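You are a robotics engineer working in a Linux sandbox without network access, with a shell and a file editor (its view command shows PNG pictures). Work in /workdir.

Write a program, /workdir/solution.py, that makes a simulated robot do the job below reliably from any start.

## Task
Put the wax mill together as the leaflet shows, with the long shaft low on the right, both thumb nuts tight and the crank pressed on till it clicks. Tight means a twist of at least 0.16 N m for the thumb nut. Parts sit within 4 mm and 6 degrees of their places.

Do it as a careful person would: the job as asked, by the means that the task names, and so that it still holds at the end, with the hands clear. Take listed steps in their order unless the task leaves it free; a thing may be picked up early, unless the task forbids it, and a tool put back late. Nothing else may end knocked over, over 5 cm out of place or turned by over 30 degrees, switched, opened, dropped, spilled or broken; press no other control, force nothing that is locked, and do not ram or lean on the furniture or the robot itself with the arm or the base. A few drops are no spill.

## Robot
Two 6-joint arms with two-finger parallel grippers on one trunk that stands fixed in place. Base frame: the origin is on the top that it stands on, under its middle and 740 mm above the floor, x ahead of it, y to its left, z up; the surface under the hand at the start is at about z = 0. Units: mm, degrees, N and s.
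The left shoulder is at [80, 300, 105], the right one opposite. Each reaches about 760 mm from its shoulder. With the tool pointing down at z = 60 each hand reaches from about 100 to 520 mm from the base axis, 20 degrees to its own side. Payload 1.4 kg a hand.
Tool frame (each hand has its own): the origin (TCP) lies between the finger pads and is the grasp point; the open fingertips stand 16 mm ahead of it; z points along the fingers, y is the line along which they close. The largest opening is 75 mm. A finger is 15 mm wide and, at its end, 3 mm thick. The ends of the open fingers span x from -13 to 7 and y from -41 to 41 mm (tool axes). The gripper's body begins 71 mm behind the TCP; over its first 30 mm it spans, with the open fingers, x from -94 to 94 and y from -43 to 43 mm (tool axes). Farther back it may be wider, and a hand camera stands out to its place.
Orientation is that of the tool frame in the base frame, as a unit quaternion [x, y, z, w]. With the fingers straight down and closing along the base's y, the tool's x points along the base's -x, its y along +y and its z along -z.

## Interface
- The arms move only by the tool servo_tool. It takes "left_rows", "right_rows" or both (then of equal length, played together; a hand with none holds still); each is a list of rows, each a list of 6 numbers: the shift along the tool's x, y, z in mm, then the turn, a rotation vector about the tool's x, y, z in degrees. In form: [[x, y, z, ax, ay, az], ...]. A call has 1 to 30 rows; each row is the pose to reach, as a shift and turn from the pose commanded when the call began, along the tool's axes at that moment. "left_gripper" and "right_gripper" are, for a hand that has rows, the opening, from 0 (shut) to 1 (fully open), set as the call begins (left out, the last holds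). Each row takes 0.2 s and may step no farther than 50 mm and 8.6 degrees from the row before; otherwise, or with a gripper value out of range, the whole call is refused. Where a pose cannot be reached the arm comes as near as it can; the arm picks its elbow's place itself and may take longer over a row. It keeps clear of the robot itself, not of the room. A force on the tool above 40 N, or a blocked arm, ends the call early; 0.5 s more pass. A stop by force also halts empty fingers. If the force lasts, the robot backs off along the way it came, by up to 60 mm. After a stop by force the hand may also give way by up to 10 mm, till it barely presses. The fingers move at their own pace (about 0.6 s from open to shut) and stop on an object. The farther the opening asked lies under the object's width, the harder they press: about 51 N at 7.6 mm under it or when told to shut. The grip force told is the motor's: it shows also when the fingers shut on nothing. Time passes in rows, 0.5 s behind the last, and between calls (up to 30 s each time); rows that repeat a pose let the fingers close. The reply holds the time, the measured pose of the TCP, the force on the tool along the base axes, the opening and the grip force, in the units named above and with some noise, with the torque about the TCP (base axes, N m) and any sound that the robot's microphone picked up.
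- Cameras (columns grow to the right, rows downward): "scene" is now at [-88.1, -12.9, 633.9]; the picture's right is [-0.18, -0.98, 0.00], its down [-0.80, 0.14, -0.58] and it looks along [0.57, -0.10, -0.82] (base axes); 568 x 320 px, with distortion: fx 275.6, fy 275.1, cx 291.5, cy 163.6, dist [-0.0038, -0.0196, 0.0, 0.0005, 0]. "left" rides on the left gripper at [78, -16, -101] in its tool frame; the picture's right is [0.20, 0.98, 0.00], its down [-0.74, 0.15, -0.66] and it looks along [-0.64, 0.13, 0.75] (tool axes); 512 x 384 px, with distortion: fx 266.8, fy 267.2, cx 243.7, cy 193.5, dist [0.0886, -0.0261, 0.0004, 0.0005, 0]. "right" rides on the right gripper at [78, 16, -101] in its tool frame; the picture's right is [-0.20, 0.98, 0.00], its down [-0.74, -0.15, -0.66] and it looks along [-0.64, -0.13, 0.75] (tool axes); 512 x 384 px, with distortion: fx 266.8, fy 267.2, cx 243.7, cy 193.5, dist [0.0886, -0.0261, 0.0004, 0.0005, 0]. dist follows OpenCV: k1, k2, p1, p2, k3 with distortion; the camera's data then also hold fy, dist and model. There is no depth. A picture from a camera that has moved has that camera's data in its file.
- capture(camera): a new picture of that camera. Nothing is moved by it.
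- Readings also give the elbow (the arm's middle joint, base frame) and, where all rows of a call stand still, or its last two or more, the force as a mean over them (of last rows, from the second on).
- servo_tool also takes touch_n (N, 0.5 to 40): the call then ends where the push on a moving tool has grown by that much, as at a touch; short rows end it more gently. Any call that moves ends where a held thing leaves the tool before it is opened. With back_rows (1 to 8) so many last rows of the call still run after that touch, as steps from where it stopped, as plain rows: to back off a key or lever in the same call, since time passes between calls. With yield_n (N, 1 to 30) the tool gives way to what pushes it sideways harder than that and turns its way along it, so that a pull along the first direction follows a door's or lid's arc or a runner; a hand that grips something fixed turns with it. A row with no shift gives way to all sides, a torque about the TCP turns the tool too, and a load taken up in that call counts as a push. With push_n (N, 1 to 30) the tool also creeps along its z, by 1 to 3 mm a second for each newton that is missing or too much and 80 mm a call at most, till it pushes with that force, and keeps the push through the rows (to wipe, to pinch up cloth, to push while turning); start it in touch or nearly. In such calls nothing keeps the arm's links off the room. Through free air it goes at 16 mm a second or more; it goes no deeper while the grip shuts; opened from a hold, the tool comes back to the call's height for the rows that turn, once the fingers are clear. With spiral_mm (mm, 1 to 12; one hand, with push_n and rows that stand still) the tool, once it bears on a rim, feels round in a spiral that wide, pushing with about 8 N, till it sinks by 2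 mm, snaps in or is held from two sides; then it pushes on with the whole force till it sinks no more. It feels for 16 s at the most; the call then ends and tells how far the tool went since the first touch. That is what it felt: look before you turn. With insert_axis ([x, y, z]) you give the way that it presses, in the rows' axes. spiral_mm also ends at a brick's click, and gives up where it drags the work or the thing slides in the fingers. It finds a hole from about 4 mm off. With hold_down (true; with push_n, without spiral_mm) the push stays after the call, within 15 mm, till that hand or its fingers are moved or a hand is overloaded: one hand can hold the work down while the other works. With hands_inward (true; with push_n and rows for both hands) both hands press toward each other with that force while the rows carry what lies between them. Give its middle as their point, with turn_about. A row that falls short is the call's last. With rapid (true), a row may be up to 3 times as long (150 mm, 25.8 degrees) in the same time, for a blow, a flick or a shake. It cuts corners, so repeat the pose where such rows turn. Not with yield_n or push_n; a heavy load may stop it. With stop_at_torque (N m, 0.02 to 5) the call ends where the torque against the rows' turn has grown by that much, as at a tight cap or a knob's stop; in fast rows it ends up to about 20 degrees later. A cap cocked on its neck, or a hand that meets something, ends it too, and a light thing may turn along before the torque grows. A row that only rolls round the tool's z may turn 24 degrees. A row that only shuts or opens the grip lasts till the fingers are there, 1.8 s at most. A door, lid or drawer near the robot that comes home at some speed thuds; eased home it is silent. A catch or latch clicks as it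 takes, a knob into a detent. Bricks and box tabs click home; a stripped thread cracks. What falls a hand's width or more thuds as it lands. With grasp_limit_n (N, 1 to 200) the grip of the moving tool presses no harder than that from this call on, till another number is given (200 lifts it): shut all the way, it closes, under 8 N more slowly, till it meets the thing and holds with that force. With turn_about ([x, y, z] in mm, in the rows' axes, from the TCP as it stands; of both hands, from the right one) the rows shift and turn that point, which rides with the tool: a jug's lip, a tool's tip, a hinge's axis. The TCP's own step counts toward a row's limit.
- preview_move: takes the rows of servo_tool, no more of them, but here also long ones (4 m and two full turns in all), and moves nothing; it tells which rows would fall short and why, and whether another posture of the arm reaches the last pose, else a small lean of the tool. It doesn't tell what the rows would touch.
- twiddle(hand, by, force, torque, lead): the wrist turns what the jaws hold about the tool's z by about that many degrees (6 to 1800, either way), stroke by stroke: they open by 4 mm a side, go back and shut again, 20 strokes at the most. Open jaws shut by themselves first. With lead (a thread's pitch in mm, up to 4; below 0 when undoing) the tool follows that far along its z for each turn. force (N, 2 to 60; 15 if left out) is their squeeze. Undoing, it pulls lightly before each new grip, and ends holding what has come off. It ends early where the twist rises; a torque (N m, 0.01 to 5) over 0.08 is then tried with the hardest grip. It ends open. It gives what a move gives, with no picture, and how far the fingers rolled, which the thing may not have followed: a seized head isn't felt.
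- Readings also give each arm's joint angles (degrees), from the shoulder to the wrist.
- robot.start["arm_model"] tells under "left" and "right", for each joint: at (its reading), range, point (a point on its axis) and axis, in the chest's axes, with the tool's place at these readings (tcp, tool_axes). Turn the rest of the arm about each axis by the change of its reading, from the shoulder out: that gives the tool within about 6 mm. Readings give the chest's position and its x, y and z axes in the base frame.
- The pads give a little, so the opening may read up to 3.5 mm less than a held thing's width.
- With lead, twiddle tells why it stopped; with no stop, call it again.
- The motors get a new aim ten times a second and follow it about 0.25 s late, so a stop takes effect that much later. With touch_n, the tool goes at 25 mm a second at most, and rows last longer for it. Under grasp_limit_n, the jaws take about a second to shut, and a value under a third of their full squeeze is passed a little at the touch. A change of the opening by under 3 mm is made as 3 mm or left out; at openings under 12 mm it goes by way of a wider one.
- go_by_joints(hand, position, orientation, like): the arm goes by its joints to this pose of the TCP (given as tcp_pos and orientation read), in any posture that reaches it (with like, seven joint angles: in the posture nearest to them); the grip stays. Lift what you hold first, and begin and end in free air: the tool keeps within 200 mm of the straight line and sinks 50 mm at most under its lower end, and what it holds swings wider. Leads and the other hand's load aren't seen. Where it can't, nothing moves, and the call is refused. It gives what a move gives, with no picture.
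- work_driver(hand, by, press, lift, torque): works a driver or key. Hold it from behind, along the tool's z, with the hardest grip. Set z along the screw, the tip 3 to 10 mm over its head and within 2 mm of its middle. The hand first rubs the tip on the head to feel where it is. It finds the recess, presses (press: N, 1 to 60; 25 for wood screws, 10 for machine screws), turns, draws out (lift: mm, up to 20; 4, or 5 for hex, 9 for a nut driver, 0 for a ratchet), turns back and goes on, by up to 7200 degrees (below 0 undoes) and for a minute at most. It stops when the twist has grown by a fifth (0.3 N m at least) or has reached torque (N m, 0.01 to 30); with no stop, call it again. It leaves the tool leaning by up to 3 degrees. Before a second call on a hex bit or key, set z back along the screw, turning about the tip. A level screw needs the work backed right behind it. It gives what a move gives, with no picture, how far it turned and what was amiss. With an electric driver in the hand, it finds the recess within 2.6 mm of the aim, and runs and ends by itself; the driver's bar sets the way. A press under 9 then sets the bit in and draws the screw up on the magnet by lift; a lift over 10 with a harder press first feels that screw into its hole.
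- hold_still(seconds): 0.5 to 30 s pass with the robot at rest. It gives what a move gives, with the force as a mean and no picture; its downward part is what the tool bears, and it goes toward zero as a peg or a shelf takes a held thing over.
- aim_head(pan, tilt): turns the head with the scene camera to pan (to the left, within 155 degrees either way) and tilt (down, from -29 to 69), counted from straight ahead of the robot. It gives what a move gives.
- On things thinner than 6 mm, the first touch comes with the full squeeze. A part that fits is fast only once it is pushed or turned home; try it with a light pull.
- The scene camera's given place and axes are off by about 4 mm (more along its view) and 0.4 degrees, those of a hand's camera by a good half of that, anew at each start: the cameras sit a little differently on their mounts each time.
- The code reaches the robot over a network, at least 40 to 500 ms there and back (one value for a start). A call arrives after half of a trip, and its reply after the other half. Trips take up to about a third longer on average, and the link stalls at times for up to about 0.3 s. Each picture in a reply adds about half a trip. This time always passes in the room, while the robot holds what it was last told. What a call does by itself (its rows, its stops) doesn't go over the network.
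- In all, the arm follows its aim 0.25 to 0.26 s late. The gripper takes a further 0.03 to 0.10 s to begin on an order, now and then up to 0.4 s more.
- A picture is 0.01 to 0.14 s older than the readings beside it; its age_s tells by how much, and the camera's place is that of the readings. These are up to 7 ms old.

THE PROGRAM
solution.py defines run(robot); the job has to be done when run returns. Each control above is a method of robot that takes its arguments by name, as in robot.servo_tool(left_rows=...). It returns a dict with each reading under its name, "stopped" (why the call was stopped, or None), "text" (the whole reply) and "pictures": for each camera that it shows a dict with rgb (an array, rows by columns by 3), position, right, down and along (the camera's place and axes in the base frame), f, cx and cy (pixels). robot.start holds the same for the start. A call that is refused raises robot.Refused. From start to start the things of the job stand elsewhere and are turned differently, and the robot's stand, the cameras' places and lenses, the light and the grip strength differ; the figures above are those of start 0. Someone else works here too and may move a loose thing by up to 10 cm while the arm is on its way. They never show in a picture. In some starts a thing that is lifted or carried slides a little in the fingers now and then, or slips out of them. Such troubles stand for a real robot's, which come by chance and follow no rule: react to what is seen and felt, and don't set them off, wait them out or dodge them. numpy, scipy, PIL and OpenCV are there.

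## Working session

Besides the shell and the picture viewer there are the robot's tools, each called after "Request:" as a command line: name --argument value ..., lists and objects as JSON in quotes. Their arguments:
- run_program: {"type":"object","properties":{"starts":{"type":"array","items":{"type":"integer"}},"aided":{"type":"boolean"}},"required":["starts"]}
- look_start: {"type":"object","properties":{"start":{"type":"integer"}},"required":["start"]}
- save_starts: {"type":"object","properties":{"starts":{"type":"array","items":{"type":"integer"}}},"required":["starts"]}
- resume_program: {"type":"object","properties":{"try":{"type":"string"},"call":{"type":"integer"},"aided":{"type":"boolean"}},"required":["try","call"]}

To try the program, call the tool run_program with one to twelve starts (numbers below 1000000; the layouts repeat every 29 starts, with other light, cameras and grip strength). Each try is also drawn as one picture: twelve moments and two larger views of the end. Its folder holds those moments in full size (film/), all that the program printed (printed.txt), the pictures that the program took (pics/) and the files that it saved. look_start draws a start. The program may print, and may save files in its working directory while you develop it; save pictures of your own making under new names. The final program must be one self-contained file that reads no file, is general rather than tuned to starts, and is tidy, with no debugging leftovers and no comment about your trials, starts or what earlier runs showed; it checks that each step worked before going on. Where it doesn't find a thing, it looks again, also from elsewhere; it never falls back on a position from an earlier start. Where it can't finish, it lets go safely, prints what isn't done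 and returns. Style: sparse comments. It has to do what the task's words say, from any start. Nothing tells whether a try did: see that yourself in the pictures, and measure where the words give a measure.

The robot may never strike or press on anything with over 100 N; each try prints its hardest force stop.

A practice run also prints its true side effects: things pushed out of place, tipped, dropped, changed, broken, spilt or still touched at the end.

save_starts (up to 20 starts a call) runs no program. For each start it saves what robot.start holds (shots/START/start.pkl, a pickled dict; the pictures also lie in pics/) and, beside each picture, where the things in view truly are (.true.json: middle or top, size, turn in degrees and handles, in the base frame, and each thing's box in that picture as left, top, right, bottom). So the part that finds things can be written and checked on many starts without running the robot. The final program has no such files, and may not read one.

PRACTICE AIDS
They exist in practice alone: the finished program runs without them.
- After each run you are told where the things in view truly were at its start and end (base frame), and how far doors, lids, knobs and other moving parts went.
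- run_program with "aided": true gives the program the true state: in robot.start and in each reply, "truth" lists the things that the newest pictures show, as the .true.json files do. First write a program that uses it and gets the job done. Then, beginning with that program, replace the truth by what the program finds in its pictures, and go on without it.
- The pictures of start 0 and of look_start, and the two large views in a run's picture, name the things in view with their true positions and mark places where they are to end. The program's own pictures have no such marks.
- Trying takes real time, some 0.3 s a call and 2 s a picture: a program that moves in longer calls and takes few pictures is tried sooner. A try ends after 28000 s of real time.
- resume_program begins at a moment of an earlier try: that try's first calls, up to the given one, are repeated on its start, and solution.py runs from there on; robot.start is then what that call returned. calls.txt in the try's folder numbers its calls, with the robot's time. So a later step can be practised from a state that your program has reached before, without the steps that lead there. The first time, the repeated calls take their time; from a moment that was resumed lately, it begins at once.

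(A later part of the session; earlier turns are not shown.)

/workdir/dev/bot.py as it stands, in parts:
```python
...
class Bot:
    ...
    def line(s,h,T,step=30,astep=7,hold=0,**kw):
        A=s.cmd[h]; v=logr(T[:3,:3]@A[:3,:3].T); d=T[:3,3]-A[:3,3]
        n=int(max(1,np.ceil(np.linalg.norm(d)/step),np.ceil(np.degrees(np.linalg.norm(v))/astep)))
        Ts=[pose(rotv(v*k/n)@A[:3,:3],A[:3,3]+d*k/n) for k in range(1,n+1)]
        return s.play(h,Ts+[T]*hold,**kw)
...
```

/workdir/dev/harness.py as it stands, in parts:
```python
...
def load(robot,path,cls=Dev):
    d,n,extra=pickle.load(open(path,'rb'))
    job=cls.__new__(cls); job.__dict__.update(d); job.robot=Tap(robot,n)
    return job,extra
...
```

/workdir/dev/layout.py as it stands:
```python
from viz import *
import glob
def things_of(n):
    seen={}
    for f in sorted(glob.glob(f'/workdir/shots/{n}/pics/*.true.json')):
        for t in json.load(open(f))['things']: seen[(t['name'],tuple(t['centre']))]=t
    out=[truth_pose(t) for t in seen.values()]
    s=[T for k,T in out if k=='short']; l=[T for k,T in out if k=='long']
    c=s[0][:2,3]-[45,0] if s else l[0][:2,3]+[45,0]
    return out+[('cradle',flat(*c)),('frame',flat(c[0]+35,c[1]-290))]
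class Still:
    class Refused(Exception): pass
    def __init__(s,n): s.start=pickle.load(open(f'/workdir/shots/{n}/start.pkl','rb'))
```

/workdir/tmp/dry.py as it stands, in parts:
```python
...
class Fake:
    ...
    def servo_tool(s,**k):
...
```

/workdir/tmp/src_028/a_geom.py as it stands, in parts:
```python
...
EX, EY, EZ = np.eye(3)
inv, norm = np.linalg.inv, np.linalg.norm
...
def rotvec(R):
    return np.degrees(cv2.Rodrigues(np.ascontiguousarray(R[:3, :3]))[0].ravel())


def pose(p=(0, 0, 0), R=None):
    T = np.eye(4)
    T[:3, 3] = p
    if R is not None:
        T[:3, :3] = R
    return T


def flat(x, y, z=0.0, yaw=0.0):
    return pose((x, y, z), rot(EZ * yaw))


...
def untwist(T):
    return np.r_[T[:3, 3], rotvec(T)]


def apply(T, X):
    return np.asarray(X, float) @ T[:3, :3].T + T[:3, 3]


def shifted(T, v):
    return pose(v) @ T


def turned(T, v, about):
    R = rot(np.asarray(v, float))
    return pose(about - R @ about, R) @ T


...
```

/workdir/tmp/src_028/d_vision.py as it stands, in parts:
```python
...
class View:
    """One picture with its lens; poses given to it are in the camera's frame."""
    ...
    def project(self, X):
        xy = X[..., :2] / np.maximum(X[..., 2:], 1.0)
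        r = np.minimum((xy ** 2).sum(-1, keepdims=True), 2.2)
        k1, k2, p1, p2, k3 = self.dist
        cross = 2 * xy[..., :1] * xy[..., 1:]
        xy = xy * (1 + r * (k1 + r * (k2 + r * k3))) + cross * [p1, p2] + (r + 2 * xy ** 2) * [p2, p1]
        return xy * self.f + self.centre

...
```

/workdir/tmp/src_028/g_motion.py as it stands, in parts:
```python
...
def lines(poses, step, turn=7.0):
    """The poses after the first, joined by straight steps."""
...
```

View /workdir/runs/028_start21/film.png

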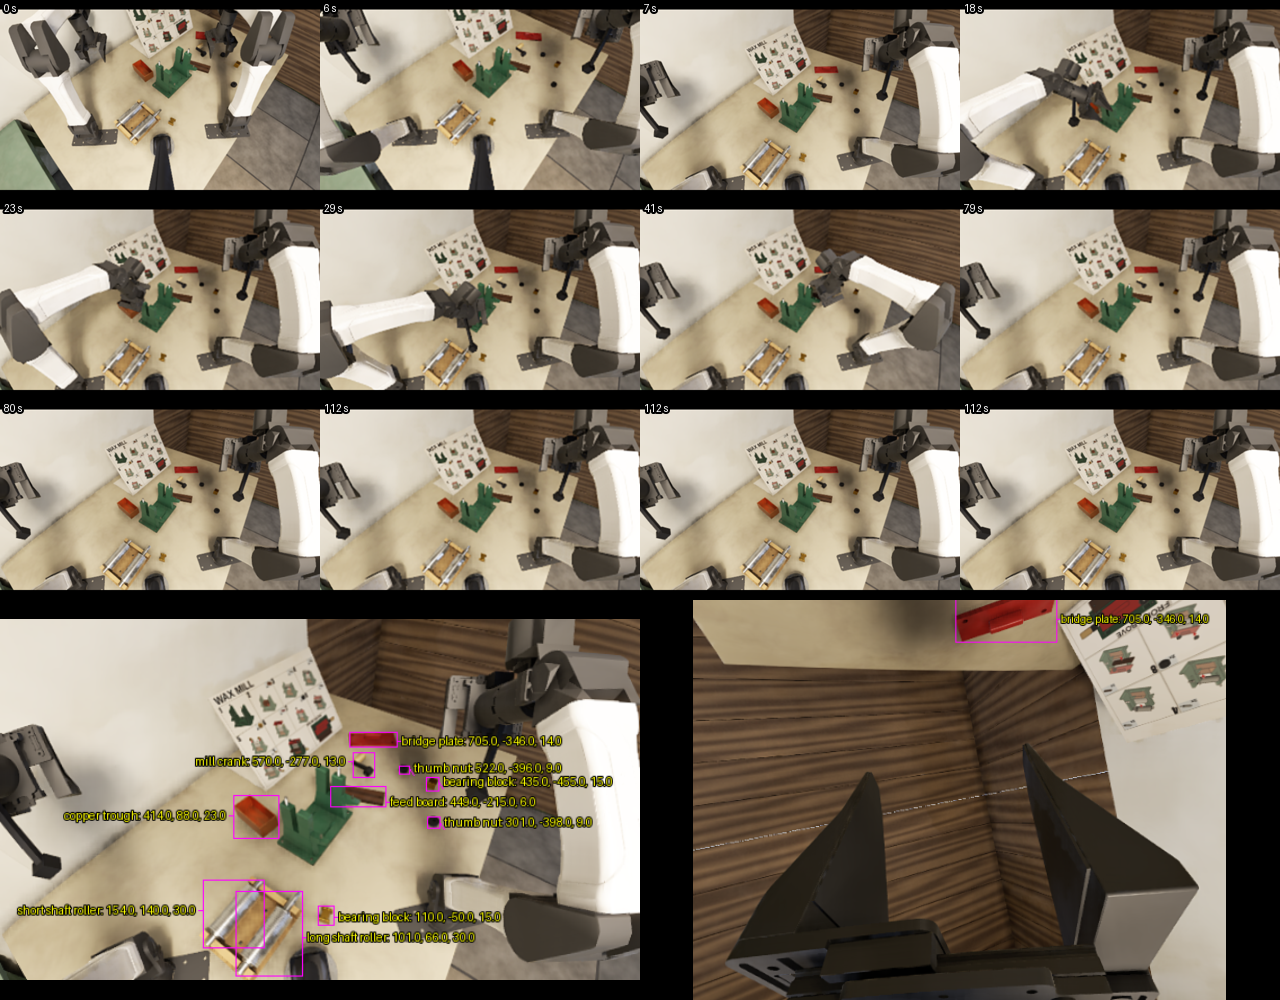

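View /workdir/runs/028_start993/film.png

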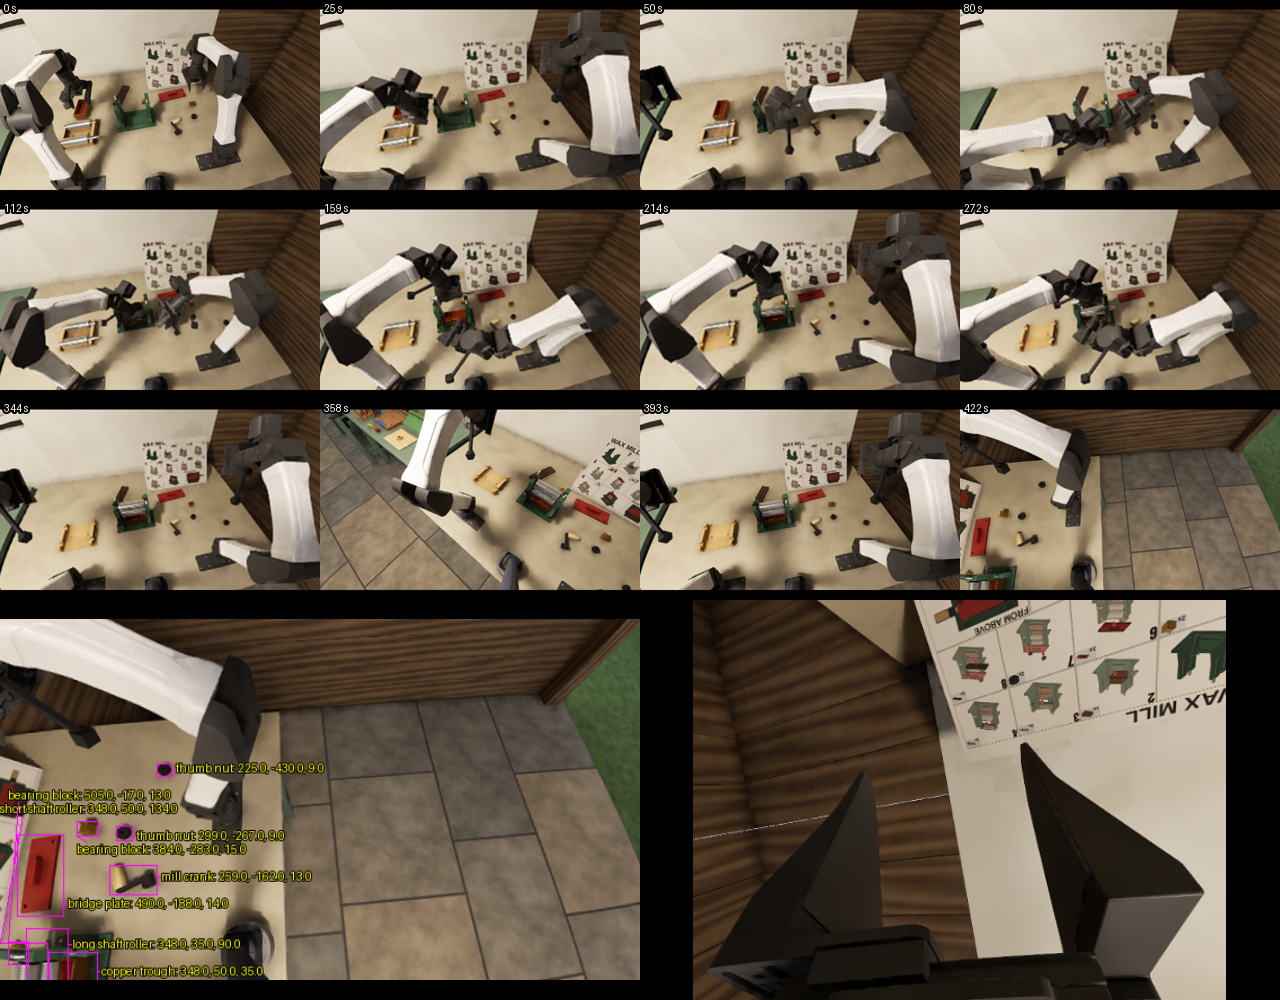

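View /workdir/runs/028_start995/film.png

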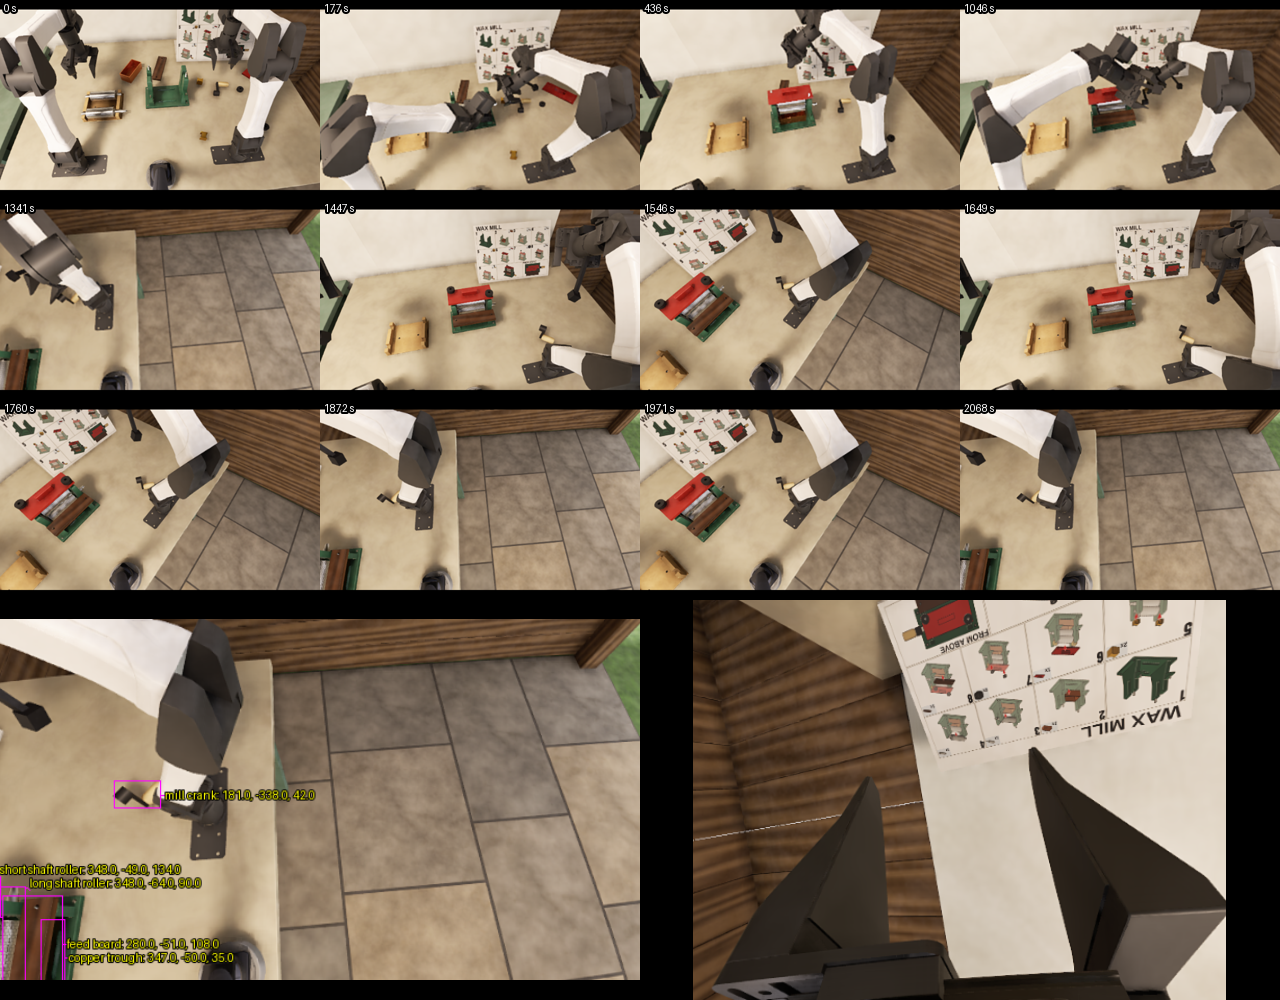

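```bash
cd /workdir && cat tmp/m2.py; tail -32 runs/028_start993/calls.txt | tr '\n' ';'; echo; ls runs/028_start993/pics | grep png | tail -16 | tr '\n' ' '; echo; ls runs/028_start995/pics | grep png | tail -150 | tr '\n' ' ' | sed 's/.png//g'; cat src/f_world.py | sed -n 1,175p
```

```text
import sys,cv2,glob,numpy as np
cols=int(sys.argv[1]); sc=float(sys.argv[2]); ims=[]
for a in sys.argv[3:]:
    run,ns=a.split(':')
    for n in ns.split(','):
        for p in sorted(glob.glob('/workdir/runs/%s/pics/%03d_*.png'%(run,int(n)))):
            im=cv2.imread(p); im=im[40:280,100:420] if len(sys.argv[2])>4 else im; im=np.uint8(255*(im/255)**(.6 if len(sys.argv[2])>4 else 1)); im=cv2.resize(im,(int(512*sc),int(384*sc)),interpolation=cv2.INTER_AREA); cv2.putText(im,p.split('/')[-1][:-4],(3,14),0,.5,(0,0,255),1); ims.append(im)
while len(ims)%cols: ims.append(ims[0]*0)
cv2.imwrite('/workdir/tmp/a.png',np.vstack([np.hstack(ims[i:i+cols]) for i in range(0,len(ims),cols)]))
160 322.7 s servo_tool;161 323.9 s servo_tool;162 325.5 s servo_tool;163 328.7 s servo_tool;164 329.0 s capture;165 343.9 s servo_tool;166 345.2 s aim_head;167 345.5 s capture;168 352.5 s aim_head;169 352.9 s capture;170 354.9 s aim_head;171 355.2 s capture;172 357.8 s aim_head;173 358.2 s capture;174 361.3 s aim_head;175 361.6 s capture;176 365.9 s servo_tool;177 366.2 s capture;178 383.9 s servo_tool;179 386.3 s aim_head;180 386.6 s capture;181 393.1 s aim_head;182 393.4 s capture;183 395.4 s aim_head;184 395.8 s capture;185 398.4 s aim_head;186 398.8 s capture;187 401.9 s aim_head;188 402.3 s capture;189 406.4 s servo_tool;190 406.9 s capture;191 421.8 s servo_tool;
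184_right.png 186_right.png 188_right.png 195_right.png 199_scene.png 201_scene.png 203_scene.png 205_scene.png 207_scene.png 209_right.png 213_scene.png 215_scene.png 217_scene.png 219_scene.png 221_scene.png 223_right.png 
592_left 594_right 595_left 597_right 598_left 600_right 601_left 603_right 604_left 606_right 607_left 609_right 610_left 612_right 613_left 615_right 616_left 618_right 619_left 621_right 622_left 624_right 625_left 628_right 629_left 631_right 632_left 634_right 635_left 637_right 638_left 640_right 641_left 643_right 644_left 646_right 647_left 649_right 650_left 652_right 653_left 658_right 666_scene 668_scene 670_scene 672_scene 674_right 676_right 679_left 682_right 684_right 686_right 689_right 691_right 694_scene 696_scene 698_scene 700_scene 702_right 704_right 706_right 708_right 710_right 712_right 715_left 719_right 722_scene 724_scene 726_scene 728_scene 730_right 732_right 734_right 736_right 739_left 742_right 744_right 748_left 751_scene 753_scene 755_scene 757_scene 759_right 761_right 763_right 766_left 769_right 771_right 773_right 775_right 779_scene 781_scene 783_scene 785_scene 787_right 789_right 792_left 795_right 797_right 799_right 801_right 804_left 808_scene 810_scene 812_scene 814_scene 816_right 818_right 821_left 824_right 826_right 829_left 832_right 834_right 838_scene 840_scene 842_scene 844_scene 846_right 848_right 851_left 854_right 856_right 858_right 861_left 864_right 867_scene 869_scene 871_scene 873_scene 875_right 877_right 879_right 882_left 885_right 887_right 890_left 893_right 896_scene 898_scene 900_scene 902_scene 904_right 906_right 909_left 912_right 914_right 917_left 920_right 922_right from e_arm import *


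# ---------------------------------------------------------------- what is known of arms and things

# Errors of an arm: six joint offsets, the give of three joints, what is left at the tool, the camera's mount.
OFFSETS, GIVE, REST, MOUNT = slice(0, 6), slice(6, 9), slice(9, 15), slice(15, 21)
REST_SIGMA = np.array([1.2, 1.2, 1.2, 0.3, 0.3, 0.3])
ARM_SIGMA = np.r_[[1.6] * 6, [0.12] * 3, REST_SIGMA, [2.0] * 3, [0.3] * 3]
HEAD_SIGMA = np.r_[[0] * 15, 3, 3, 6, [0.4] * 3]
COUNT = dict(frame=1, trough=1, bridge=1, board=1, cradle=1, crank=1, block=2, nut=2, long=1, short=1)
MASS = dict(long=0.3, short=0.3, trough=0.1, bridge=0.1, board=0.05, crank=0.1)


class Thing:
    """Its pose is in the base frame or, while it is held, in that tool's frame."""

    def __init__(self, kind, T):
        self.kind, self.shape, self.T = kind, SHAPES[kind], T
        self.hand = self.grasp = self.plan = None
        self.placed = self.fitted = self.tumbled = False
        self.refits = 0


class Arm:
    def __init__(self, hand, start):
        self.hand, self.side = hand, 1 if hand == "left" else -1
        self.base = (np.array(start["arm_model"][hand]["point"][0]) + start["chest position"])[:2]
        self.errors, self.load, self.watching = np.zeros(21), None, False
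        self.way_out, self.shunned = [], []
        self.errors[GIVE] = 0.12
        self.parked = np.array([15.0 * self.side, -30, 90, 70, 0, 0])
        self.take_readings(start)
        self.aim = self.read
        self.mount = inv(self.read) @ View(start["pictures"][hand]).pose

    def take_readings(self, reply):
        R = Rotation.from_quat(reply[self.hand + "_orientation"]).as_matrix()
        self.read, self.opening = pose(reply[self.hand + "_tcp_pos"], R), reply[self.hand + "_opening"]
        self.force, self.torque = (np.array(reply[self.hand + k]) for k in ("_force", "_wrist_torque"))
        self.squeeze = reply[self.hand + "_gripper_force"]

    def offsets(self, q):
        """True less read joint angles; the pitch joints give under the weight that they carry."""
        tool, links = forward(self.base, q)
        out = np.array([*rot(EZ * q[0])[:2, 0], 0])
        r = np.r_[links[:, :3, 3] @ out, apply(tool, [(-44.2, 0, -166.2), (-44, 0, -100), (0, 0, 0)]) @ out]
        at = np.r_[(r[:3] + r[1:4]) / 2, r[3:]]
        mass = np.array([1.2, 1.0, 0.4, 0.4, 0.7, MASS.get(self.load.kind, 0) if self.load else 0])
        torque = [mass[k:] @ (at[k:] - r[k]) * 9.81e-3 for k in range(3)]
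        return self.errors[OFFSETS] + np.r_[0, self.errors[GIVE] * torque, 0, 0]

    def true(self, read=None):
        q = backward(self.base, self.read if read is None else read)[0]
        return forward(self.base, q + self.offsets(q))[0] @ twist(self.errors[REST])

    def as_read(self, T):
        q = backward(self.base, T @ inv(twist(self.errors[REST])))[0]
        return forward(self.base, q - self.offsets(q - self.offsets(q)))[0]

    def camera(self, given):
        return self.true(given @ inv(self.mount)) @ self.lens()

    def lens(self):
        return self.mount @ twist(self.errors[MOUNT])

    def joints(self):
        return backward(self.base, self.true())[0]

    def bodies(self, q=None):
        tool, links = forward(self.base, self.joints() if q is None else q)
        hand = [(HAND[self.hand], tool)] + [(shape, tool @ T) for shape, T in fingers(self.opening)]
        return hand + list(zip(LINKS, links))


class Head:
    hand = "scene"

    def __init__(self):
        self.errors = np.zeros(21)

    def camera(self, given):
        return given @ twist(self.errors[MOUNT])


class World:
    """A Kalman filter over the errors of arms and cameras and the poses of the things."""

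    def __init__(self, start):
        self.arms, self.head = [Arm(hand, start) for hand in HANDS], Head()
        self.things, self.slots, self.cov, self.white = [], {}, np.zeros((0, 0)), {}
        self.last_seen, self.fallen = {}, set()
        for arm in self.arms:
            self.assume(arm, np.diag(ARM_SIGMA ** 2))
        self.assume(self.head, np.diag(HEAD_SIGMA ** 2))
        self.fixtures = [(ARM_FOOT, flat(*arm.base)) for arm in self.arms] + [(HEAD_POLE, np.eye(4))]

    def assume(self, key, cov):
        if key not in self.slots:
            self.slots[key] = np.arange(len(cov)) + len(self.cov)
            self.cov = np.pad(self.cov, (0, len(cov)))
        i = self.slots[key]
        self.cov[i] = self.cov[:, i] = 0
        self.cov[np.ix_(i, i)] = cov

    def loosen(self, key, cov, part=slice(None)):
        i = self.slots[key][part]
        self.cov[np.ix_(i, i)] += cov

    def state(self):
        return self.cov.copy(), {key: (key.T if isinstance(key, Thing) else key.errors).copy() for key in self.slots}

    def restore(self, state):
        self.cov = state[0].copy()
        for key, value in state[1].items():
            setattr(key, "T" if isinstance(key, Thing) else "errors", value.copy())

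    def travelled(self, arm, way):
        keep, i = np.exp(-way / 200), self.slots[arm][REST]
        arm.errors[REST] *= keep
        self.cov[i] *= keep
        self.cov[:, i] *= keep
        self.loosen(arm, np.diag(REST_SIGMA ** 2) * (1 - keep ** 2), REST)

    def lay(self, thing, T, shift, turn):
        """Takes the thing to lie on the table, within so many mm and degrees."""
        thing.T, thing.hand = T, None
        self.assume(thing, planar(T, shift, turn))
        if thing not in self.things:
            self.things.append(thing)

    def attach(self, thing, T, sigmas):
        """Takes the thing to sit in the mill, so that it shares the doubt of the frame's pose."""
        thing.T, thing.hand = T, None
        self.assume(thing, spread(sigmas))
        i, j, A = self.slots[thing], self.slots[self.frame], adjoint(inv(T) @ self.frame.T)
        self.cov[i] += A @ self.cov[j]
        self.cov[:, i] += self.cov[:, j] @ A.T

    def upset(self, thing):
        """Notes that a thing may have come to lie on another side."""
        thing.tumbled = True
        self.fallen.add(thing.kind)

    def forget(self, thing):
        self.things.remove(thing)
        self.last_seen[thing.kind] = self.place(thing)[:3, 3]
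        if thing.hand:
            thing.hand.load = None
            self.upset(thing)

    def of_kind(self, *kinds):
        return [t for t in self.things if t.kind in kinds]

    def missing(self):
        return [kind for kind, count in COUNT.items() if len(self.of_kind(kind)) < count]

    @property
    def frame(self):
        return self.of_kind("frame")[0]

    @staticmethod
    def place(thing):
        return thing.T if thing.hand is None else thing.hand.true() @ thing.T

    def shot(self, eye, picture):
        """A picture, with its colours set against the table's."""
        view = View(picture)
        view.eye = eye
        uv = np.stack(np.meshgrid(*(np.arange(3, n, 6) for n in view.size)), -1).reshape(-1, 2)
        X = self.table_points(view, uv)
        bare = (X[:, 0] > -100) & (X[:, 0] < 700) & (np.abs(X[:, 1]) < 600)
        bare &= view.mask(self.in_view(view))[uv[:, 1], uv[:, 0]] == 0
        tint = view.tint[uv[bare, 1], uv[bare, 0]]
        if len(tint) > 400:
```

```bash
cd /workdir && ./py tmp/m2.py 4 0.62 028_start993:184,186,188,195,209,223 028_start995:594,609,621,634,646,649,652,653,658,666; sed -n 176,234p src/f_world.py; sed -n 205,268p src/i_find.py | grep -n "def " ; awk '$1>=545 && $1<=600' runs/028_start995/calls.txt | grep -v capture | awk '{printf "%s:%s ",$1,$2}'
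```

```text
            self.white[eye] = np.median(tint[tint[:, 2] > np.percentile(tint[:, 2], 30)], 0)
        view.tint -= self.white.get(eye, 0)
        return view

    @staticmethod
    def table_points(view, uv, height=0.0):
        C = view.eye.camera(view.pose)
        D = view.rays(uv) @ C[:3, :3].T
        return C[:3, 3] + D * (height - C[2, 3]) / np.minimum(D[:, 2:], -1e-3)

    def seen_from(self, view, thing):
        if thing.hand is view.eye:
            return inv(view.eye.lens()) @ thing.T
        return inv(view.eye.camera(view.pose)) @ self.place(thing)

    def in_view(self, view, but=None):
        """Everything that may hide something, in the camera's frame."""
        eye, C = view.eye, inv(view.eye.camera(view.pose))
        robot = self.fixtures + [body for arm in self.arms if arm is not eye for body in arm.bodies()]
        bodies = [(t.shape, self.seen_from(view, t)) for t in self.things if t is not but]
        bodies += [(shape, C @ T) for shape, T in robot]
        if eye is not self.head:
            bodies += [(shape, inv(eye.lens()) @ T) for shape, T in fingers(eye.opening) + [(PALM, np.eye(4))]]
        return [(shape, T) for shape, T in bodies if view.may_show(shape, T)]

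    def match(self, view, thing, others=None):
        """Fits a thing to a picture without taking the result over."""
        T, G = self.seen_from(view, thing), np.zeros((6, len(self.cov)))
        if not view.may_show(thing.shape, T):
            return dict(d=np.zeros(6), share=0.0, length=0.0)
        for source in {view.eye, thing.hand or view.eye}:
            for k, i in enumerate(self.slots[source]):
                if self.cov[i, i] > 0:
                    source.errors[k] += 0.02
                    G[:, i] = untwist(inv(T) @ self.seen_from(view, thing)) * 50
                    source.errors[k] -= 0.02
        G[:, self.slots[thing]] = np.eye(6)
        before = G @ self.cov @ G.T + np.diag([0.2, 0.2, 0.2, 0.05, 0.05, 0.05]) ** 2
        others = self.in_view(view, thing) if others is None else others
        d, after, share, length = view.fit(thing.shape, T, before, others)
        return dict(G=G, before=before, after=after, d=d, share=share, length=length)

    def accept(self, m):
        gain = self.cov @ m["G"].T @ inv(m["before"])
        self.cov -= gain @ (m["before"] - m["after"]) @ gain.T
        change = gain @ m["d"]
        for key, i in self.slots.items():
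            if isinstance(key, Thing):
                key.T = key.T @ twist(change[i])
            else:
                key.errors += change[i]

    def observe(self, view, thing, least=0.33):
        """Takes over what the picture shows of a thing; the less that is, the better it has to fit."""
        m = self.match(view, thing)
        there = (m["share"] - least) * m["length"] > 30
        if there:
            self.accept(m)
        return there
5:    def track(self, views, thing, doubts, least=0.3, rivals=()):
37:    def search(self, kind):
547:1068.3 550:1072.2 553:1076.0 556:1079.5 559:1083.7 562:1087.9 565:1091.7 568:1095.5 571:1101.4 574:1105.2 577:1109.1 580:1113.1 583:1117.0 586:1120.8 589:1124.8 592:1128.5 595:1132.2 598:1135.3 599:1137.1 600:1141.8 
```

View /workdir/tmp/a.png

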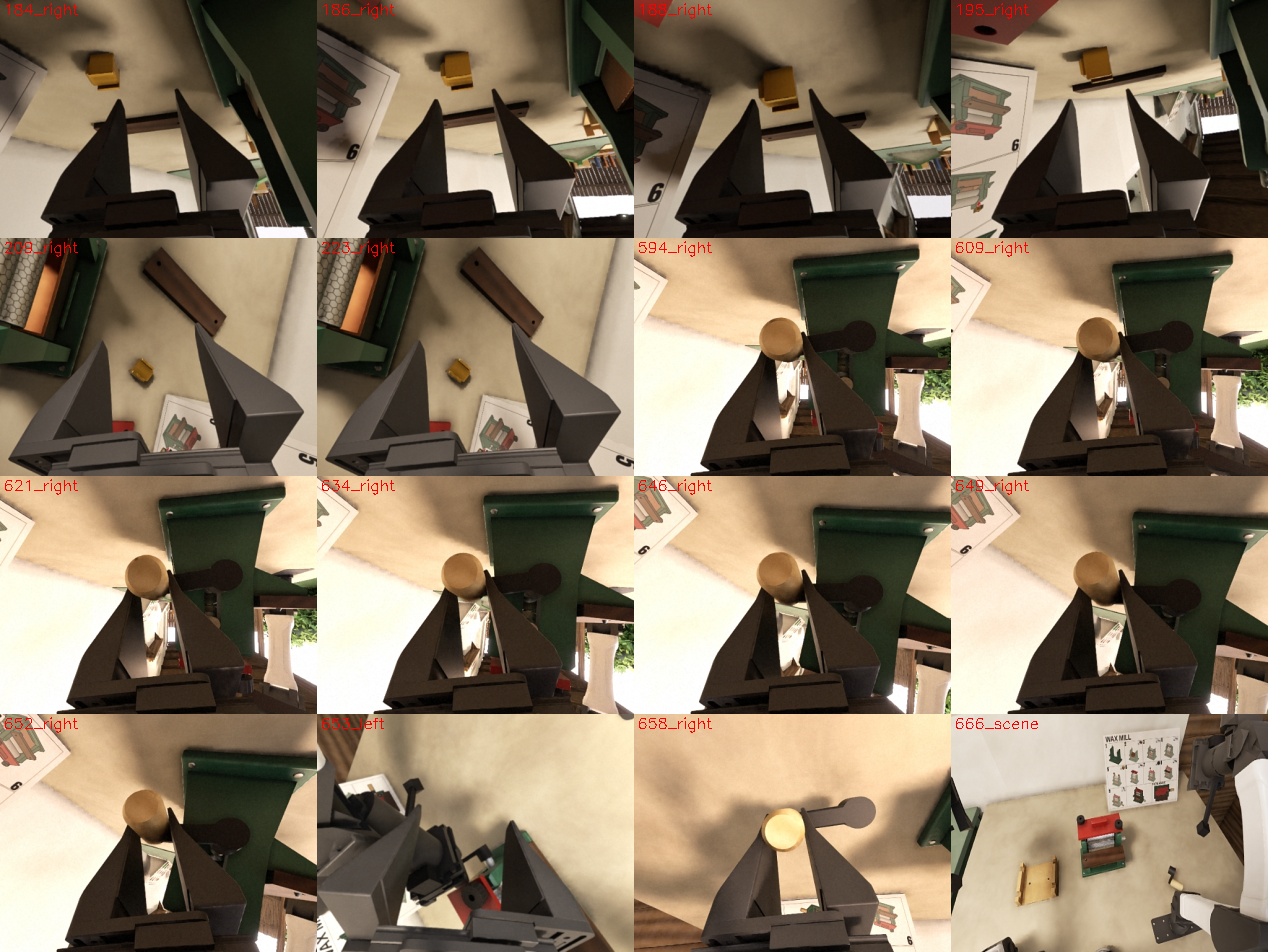

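```bash
cd /workdir && ./py tmp/m2.py 4 0.62001 028_start995:577,595,604,613,625,635,644,650,674,676,682,686; ./py - <<'E'
import json,glob,numpy as np,os
np.set_printoptions(precision=1,suppress=True)
from harness import *
ps=sorted(glob.glob('/workdir/runs/028_start995/pics/*_right.json'))
d0=json.load(open(ps[0])); 
def P(d): 
    T=np.eye(4); T[:3,:3]=np.array([d['right'],d['down'],d['along']]).T; T[:3,3]=d['position']; return T
M=np.eye(4); M[:3,:3]=np.array([[-.2,.98,0],[-.74,-.15,-.66],[-.64,-.13,.75]]).T; M[:3,3]=(78,16,-101)
for p in ps:
    n=int(os.path.basename(p)[:3])
    if 560<n<660:
        T=P(json.load(open(p)))@inv(M); print(n,T[:3,3],(T[:3,2]*100).round(),(T[:3,1]*100).round(),end=' | ')
E
```

```text
564 [ 397.6 -327.4   50.5] [  8.  45. -89.] [-99.  14.  -1.] | 566 [ 436.4 -312.2   53.4] [ 43.   3. -90.] [ -2. 100.   2.] | 572 [ 396.1 -311.7   55.1] [ 72.   2. -70.] [ -3. 100.   0.] | 574 [ 427.9 -311.9   21.1] [ 72.   2. -69.] [ -3. 100.   0.] | 578 [ 429.1 -311.2   46.7] [ 71.   2. -71.] [ -3. 100.   0.] | 581 [ 410.4 -234.9  111.6] [ 15.  73. -67.] [-98.  -0. -22.] | 584 [ 408.2 -233.9  108.8] [ 14.  73. -67.] [-98.  -1. -21.] | 588 [ 408.3 -205.7  110.2] [ 14.  74. -66.] [-98.  -1. -21.] | 591 [ 407.9 -207.1  108.9] [ 14.  74. -67.] [-98.  -1. -21.] | 594 [ 407.3 -200.4  108.7] [ 13.  74. -66.] [-98.  -1. -21.] | 597 [ 406.2 -199.1  109.1] [ 14.  72. -68.] [-98.  -1. -20.] | 600 [ 406.4 -198.9  108.3] [ 14.  72. -68.] [-98.  -1. -20.] | 603 [ 406.4 -198.5  108.3] [ 14.  72. -68.] [-98.  -1. -20.] | 606 [ 405.8 -207.8  107.6] [ 14.  73. -67.] [-98.  -1. -21.] | 609 [ 408.7 -207.7  109.3] [ 14.  73. -67.] [-98.  -1. -21.] | 612 [ 407.6 -205.6  108.5] [ 14.  73. -67.] [-98.  -1. -21.] | 615 [ 407.  -199.1  108.5] [ 14.  73. -68.] [-98.  -1. -20.]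 | 618 [ 406.5 -197.2  108.3] [ 14.  71. -69.] [-98.  -0. -20.] | 621 [ 406.8 -196.8  107.6] [ 13.  72. -68.] [-98.  -1. -19.] | 624 [ 406.8 -195.9  106.9] [ 13.  72. -68.] [-98.  -1. -20.] | 628 [ 406.  -187.2  111. ] [ 19.  68. -71.] [-96.  -1. -27.] | 631 [ 405.6 -186.6  111. ] [ 20.  68. -71.] [-96.  -1. -27.] | 634 [ 405.3 -185.4  110.4] [ 20.  67. -72.] [-96.  -1. -28.] | 637 [ 404.7 -184.5  109.6] [ 23.  65. -72.] [-95.  -0. -30.] | 640 [ 404.3 -183.6  108.8] [ 25.  63. -73.] [-95.   0. -32.] | 643 [ 403.4 -182.9  108.1] [ 29.  61. -74.] [-93.   0. -36.] | 646 [ 402.8 -181.5  107.2] [ 32.  59. -75.] [-93.   1. -38.] | 649 [ 402.5 -180.8  106.4] [ 34.  56. -75.] [-91.   1. -40.] | 652 [ 401.6 -180.   106.5] [ 35.  56. -75.] [-91.   1. -41.] | 658 [ 267.7 -309.9   74. ] [  11.    1. -100.] [ -1. 100.   1.] | 
```

View /workdir/tmp/a.png

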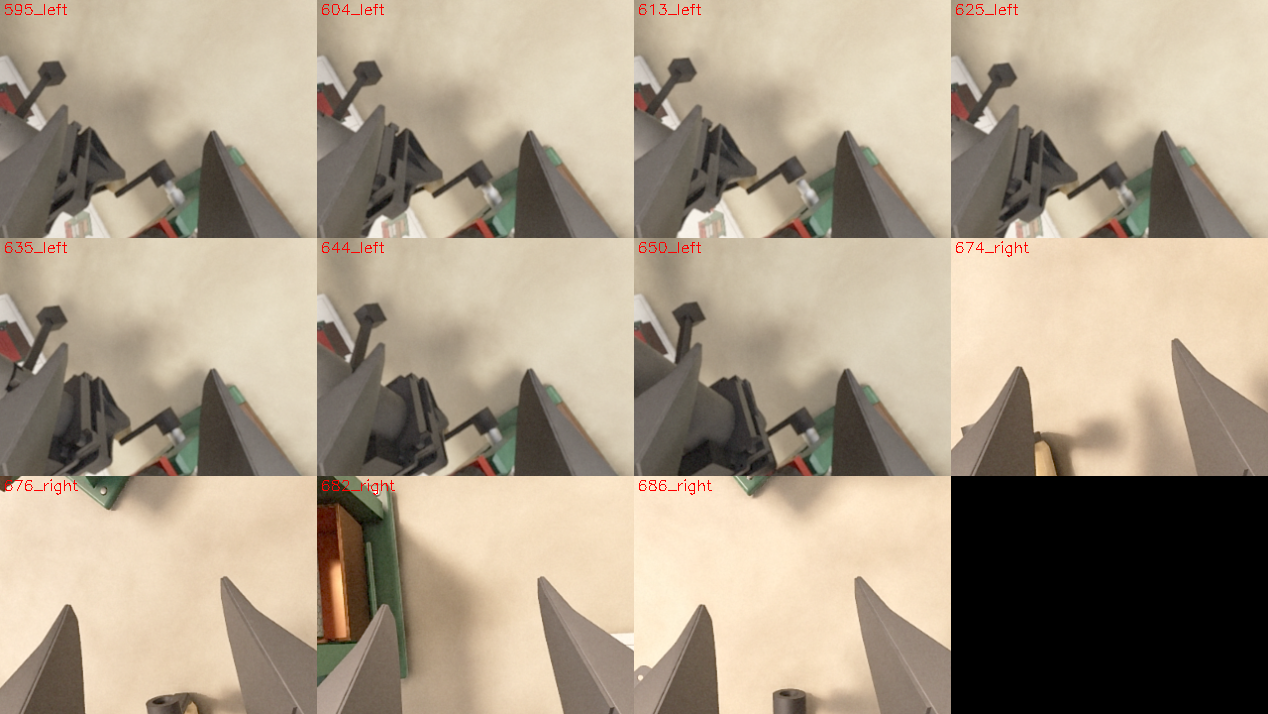

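```bash
cd /workdir && cat > dev/crankx.py <<'E'
from harness import *
def go(robot,lat=4,adv=6,hold=1.0,n=10,ff=0.0,wait=0,dither=0):
    r=robot.start
    def read(r): return pose(r['right_tcp_pos'],Rotation.from_quat(r['right_orientation']).as_matrix())
    held=aim=read(r); u=held[:3,1]*[1,0,1]; u/=norm(u); u*=-np.sign(u[0])
    print('start',held[:3,3],r['right_force'],r['right_opening'],r['right_gripper_force'],r['right_joint angles'])
    for k in range(n):
        T=read(r); err=rotvec(held@inv(T))
        new=shifted(turned(aim,hold*err,aim[:3,3]),adv*EY+lat*u*(k>0))
        rows=[untwist(inv(aim)@X).tolist() for X in lines([aim,new],6)]
        r=robot.servo_tool(right_rows=rows+rows[-1:]*(1+wait)); aim=new; T=read(r)
        extra=[l for l in r['text'].split('\n') if l and not any(l.startswith(p) for p in('time_s','left_','right_','chest','head pan','truth','stops so far'))]
        print(k,'F',r['right_force'],'M',r['right_wrist_torque'],'o',r['right_opening'],'tcp',T[:3,3]-held[:3,3],'rot',rotvec(T@inv(held)),'aim',aim[:3,3]-T[:3,3],rotvec(aim@inv(T)),' '.join(extra)[:200])
        if r['stopped'] or 'heard' in r['text']: break
E
cat > solution.py <<'E'
import sys; sys.path[:0]=['/workdir/dev']
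from crankx import *
def run(robot): go(robot)
E
sed -n 569,575p runs/028_start995/calls.txt; cat tmp/dry.py | sed -n 1,36p; sed -n 48,80p tmp/dry.py; cat tmp/dryall.sh
```

```text
569 1095.7 s capture
570 1096.1 s capture
571 1101.4 s servo_tool
572 1101.5 s capture
573 1101.9 s capture
574 1105.2 s servo_tool
575 1105.4 s capture
from layout import *
import os; os.chdir(os.environ.get('DRY','/workdir/tmp/dry'))
from harness import *
import harness
class Fake:
    class Refused(Exception): pass
    def __init__(s,n):
        s.start=pickle.load(open(f'/workdir/shots/{n}/start.pkl','rb')); s.st=dict(s.start,stopped=None,text=''); s.w=0; s.strokes=0; s.truth=None
        s.T={h:pose(s.st[h+'_tcp_pos'],Rotation.from_quat(s.st[h+'_orientation']).as_matrix()) for h in HANDS}
    def servo_tool(s,**k):
        s.st=dict(s.st,stopped=None,text=''); s.st['time_s']+=.8
        for h in HANDS:
            if h+'_rows' in k:
                R=[np.eye(4)]+[twist(np.array(r)) for r in k[h+'_rows']]
                for a,b in zip(R,R[1:]):
                    d=untwist(inv(a)@b); assert norm(d[:3])<=50 and norm(d[3:])<=8.6
                s.T[h]=s.T[h]@R[-1]; s.st['time_s']+=.2*len(k[h+'_rows'])
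                s.st[h+'_tcp_pos']=s.T[h][:3,3]; s.st[h+'_orientation']=Rotation.from_matrix(s.T[h][:3,:3]).as_quat()
            if h+'_gripper' in k: s.st[h+'_opening']=k[h+'_gripper']*75 or s.w
        if 'stop_at_torque' in k:
            s.strokes+=1
            if s.strokes%5>2:
                s.st['stopped']='torque'; s.st['text']='stopped torque'; h=[h for h in HANDS if h+'_rows' in k][0]
                s.T[h]=s.T[h]@inv(R[-1])@R[2]; s.st[h+'_tcp_pos']=s.T[h][:3,3]; s.st[h+'_orientation']=Rotation.from_matrix(s.T[h][:3,:3]).as_quat()
        return s.st
    def __getattr__(s,n): return lambda **k:s.st
def dry(base):
  class Dry(base):
    verbose=False
    def shot(s,e,p): return None
    def match(s,*a): return dict(share=0)
    def checkpoint(s,*a,**k): pass
    def flush(s,*a): pass
    def scan(s,v): pass
    def observe(s,*a): return True
    def track(s,v,t,*a,**k):
    def search(s,kind):
        if not s.things:
            for k,T in things_of(n): s.lay(Thing(k,T),T,1,1)
            for a in s.arms: s.park(a)
        if kind in s.missing(): T=flat(420+45*len(s.of_kind(kind)),-520 if kind=='nut' else 450); s.lay(Thing(kind,T),T,1,1); print('made up',kind)
  return Dry
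if __name__=='__main__':
  for n in eval(sys.argv[1]):
    if os.path.exists('log.txt'): os.remove('log.txt')
    t0=time.time(); print('start',n); main(Fake(n),cls=dry(Dev)); print('%.0f s'%(time.time()-t0))
for n in $@; do mkdir -p tmp/dry$n; DRY=/workdir/tmp/dry$n ./py tmp/dry.py "[$n]" | grep -v "stroke\|made up\|watcher\|-> 0\| end" | tr "\n" " "; grep "plan.*hop" tmp/dry$n/log.txt | cut -d" " -f4 | uniq | tr "\n" " "; echo; done
```

Request:
save_starts --starts '[21,50,79,108,22,23,24,27,993]'

```text
shots/21: start.pkl, pics/000_scene.true.json, pics/000_right.true.json, pics/000_left.true.json
shots/50: start.pkl, pics/000_scene.true.json, pics/000_right.true.json, pics/000_left.true.json
shots/79: start.pkl, pics/000_scene.true.json, pics/000_right.true.json, pics/000_left.true.json
shots/108: start.pkl, pics/000_scene.true.json, pics/000_right.true.json, pics/000_left.true.json
shots/22: start.pkl, pics/000_scene.true.json, pics/000_right.true.json, pics/000_left.true.json
shots/23: start.pkl, pics/000_scene.true.json, pics/000_right.true.json, pics/000_left.true.json
shots/24: start.pkl, pics/000_scene.true.json, pics/000_right.true.json, pics/000_left.true.json
shots/27: start.pkl, pics/000_scene.true.json, pics/000_right.true.json, pics/000_left.true.json
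shots/993: start.pkl, pics/000_scene.true.json, pics/000_right.true.json, pics/000_left.true.json
```

```bash
cd /workdir && cat dev/layout.py 2>/dev/null || cat tmp/layout.py; cat > tmp/t1.py <<'E'
import os; os.environ['DRY']='1'
from harness import *
import json
ims=[]
for run,n,F in (('028_start21',5,flat(351,-72,0,45)),('028_start993',207,flat(348,50)),('028_start993',205,flat(348,50)),('028_start21',0,flat(351,-72,0,45))):
    p='/workdir/runs/%s/pics/%03d_scene'%(run,n); d=json.load(open(p+'.json')); d['rgb']=cv2.imread(p+'.png')[...,::-1].copy()
    v=View(d); s=1/3.
    g=np.stack(np.meshgrid(np.arange(-900,700,1/s),np.arange(-900,900,1/s),[0.]),-1)[:,:,0]
    X=apply(inv(v.pose)@F,g.reshape(-1,3)); uv=v.project(X).astype(np.float32); uv[X[:,2]<50]=-9
    im=cv2.remap(d['rgb'][...,::-1].copy(),uv.reshape(*g.shape[:2],2),None,cv2.INTER_LINEAR)
    for x in range(-800,700,200): cv2.line(im,(int((x+900)*s),0),(int((x+900)*s),600),(255,0,0)); cv2.putText(im,str(x),(int((x+900)*s),12),0,.4,(0,0,255))
    for y in range(-800,900,200): cv2.line(im,(0,int((y+900)*s)),(600,int((y+900)*s)),(255,0,0)); cv2.putText(im,str(y),(0,int((y+900)*s)),0,.4,(0,0,255))
    ims.append(im)
cv2.imwrite('/workdir/tmp/a.png',np.hstack(ims[:3]))
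E
./py tmp/t1.py; grep -n "TABLE_\|frame.T\[:3, 3\]\|X\[\.\.\., 0\]\|range(130" src/*.py | cut -c1-170
```

```text
from viz import *
import glob
def things_of(n):
    seen={}
    for f in sorted(glob.glob(f'/workdir/shots/{n}/pics/*.true.json')):
        for t in json.load(open(f))['things']: seen[(t['name'],tuple(t['centre']))]=t
    out=[truth_pose(t) for t in seen.values()]
    s=[T for k,T in out if k=='short']; l=[T for k,T in out if k=='long']
    c=s[0][:2,3]-[45,0] if s else l[0][:2,3]+[45,0]
    return out+[('cradle',flat(*c)),('frame',flat(c[0]+35,c[1]-290))]
class Still:
    class Refused(Exception): pass
    def __init__(s,n): s.start=pickle.load(open(f'/workdir/shots/{n}/start.pkl','rb'))
src/g_motion.py:173:        risk = np.clip((X[..., 2] - half - 42) / 12, 0, 6) + np.maximum(190 - X[..., 0], 0) / 25
src/g_motion.py:174:        risk += 6 * (np.abs(X - self.frame.T[:3, 3])[..., :2] < (90, 130)).all(-1)
src/h_plan.py:228:        places = np.array([flat(x, y, 0, yaw) for x in range(130, 450, 35) for y in range(-420, 421, 35)
src/i_find.py:14:TABLE_LOW, TABLE_HIGH = np.array([[-130, -640], [740, 580]])
src/i_find.py:34:        cells = np.stack(np.meshgrid(*map(np.arange, TABLE_LOW + 30, TABLE_HIGH - 20, (20, 20)), [10.0]), -1).reshape(-1, 3)
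src/i_find.py:47:        table = np.uint8(((X[:, :2] > TABLE_LOW) & (X[:, :2] < TABLE_HIGH)).all(1)).reshape(view.size[1] // 4, -1)
src/i_find.py:188:            inside = ((at[..., :2] > TABLE_LOW + 60) & (at[..., :2] < TABLE_HIGH - 60)).all(-1) & (at[..., 2] > 95)
```

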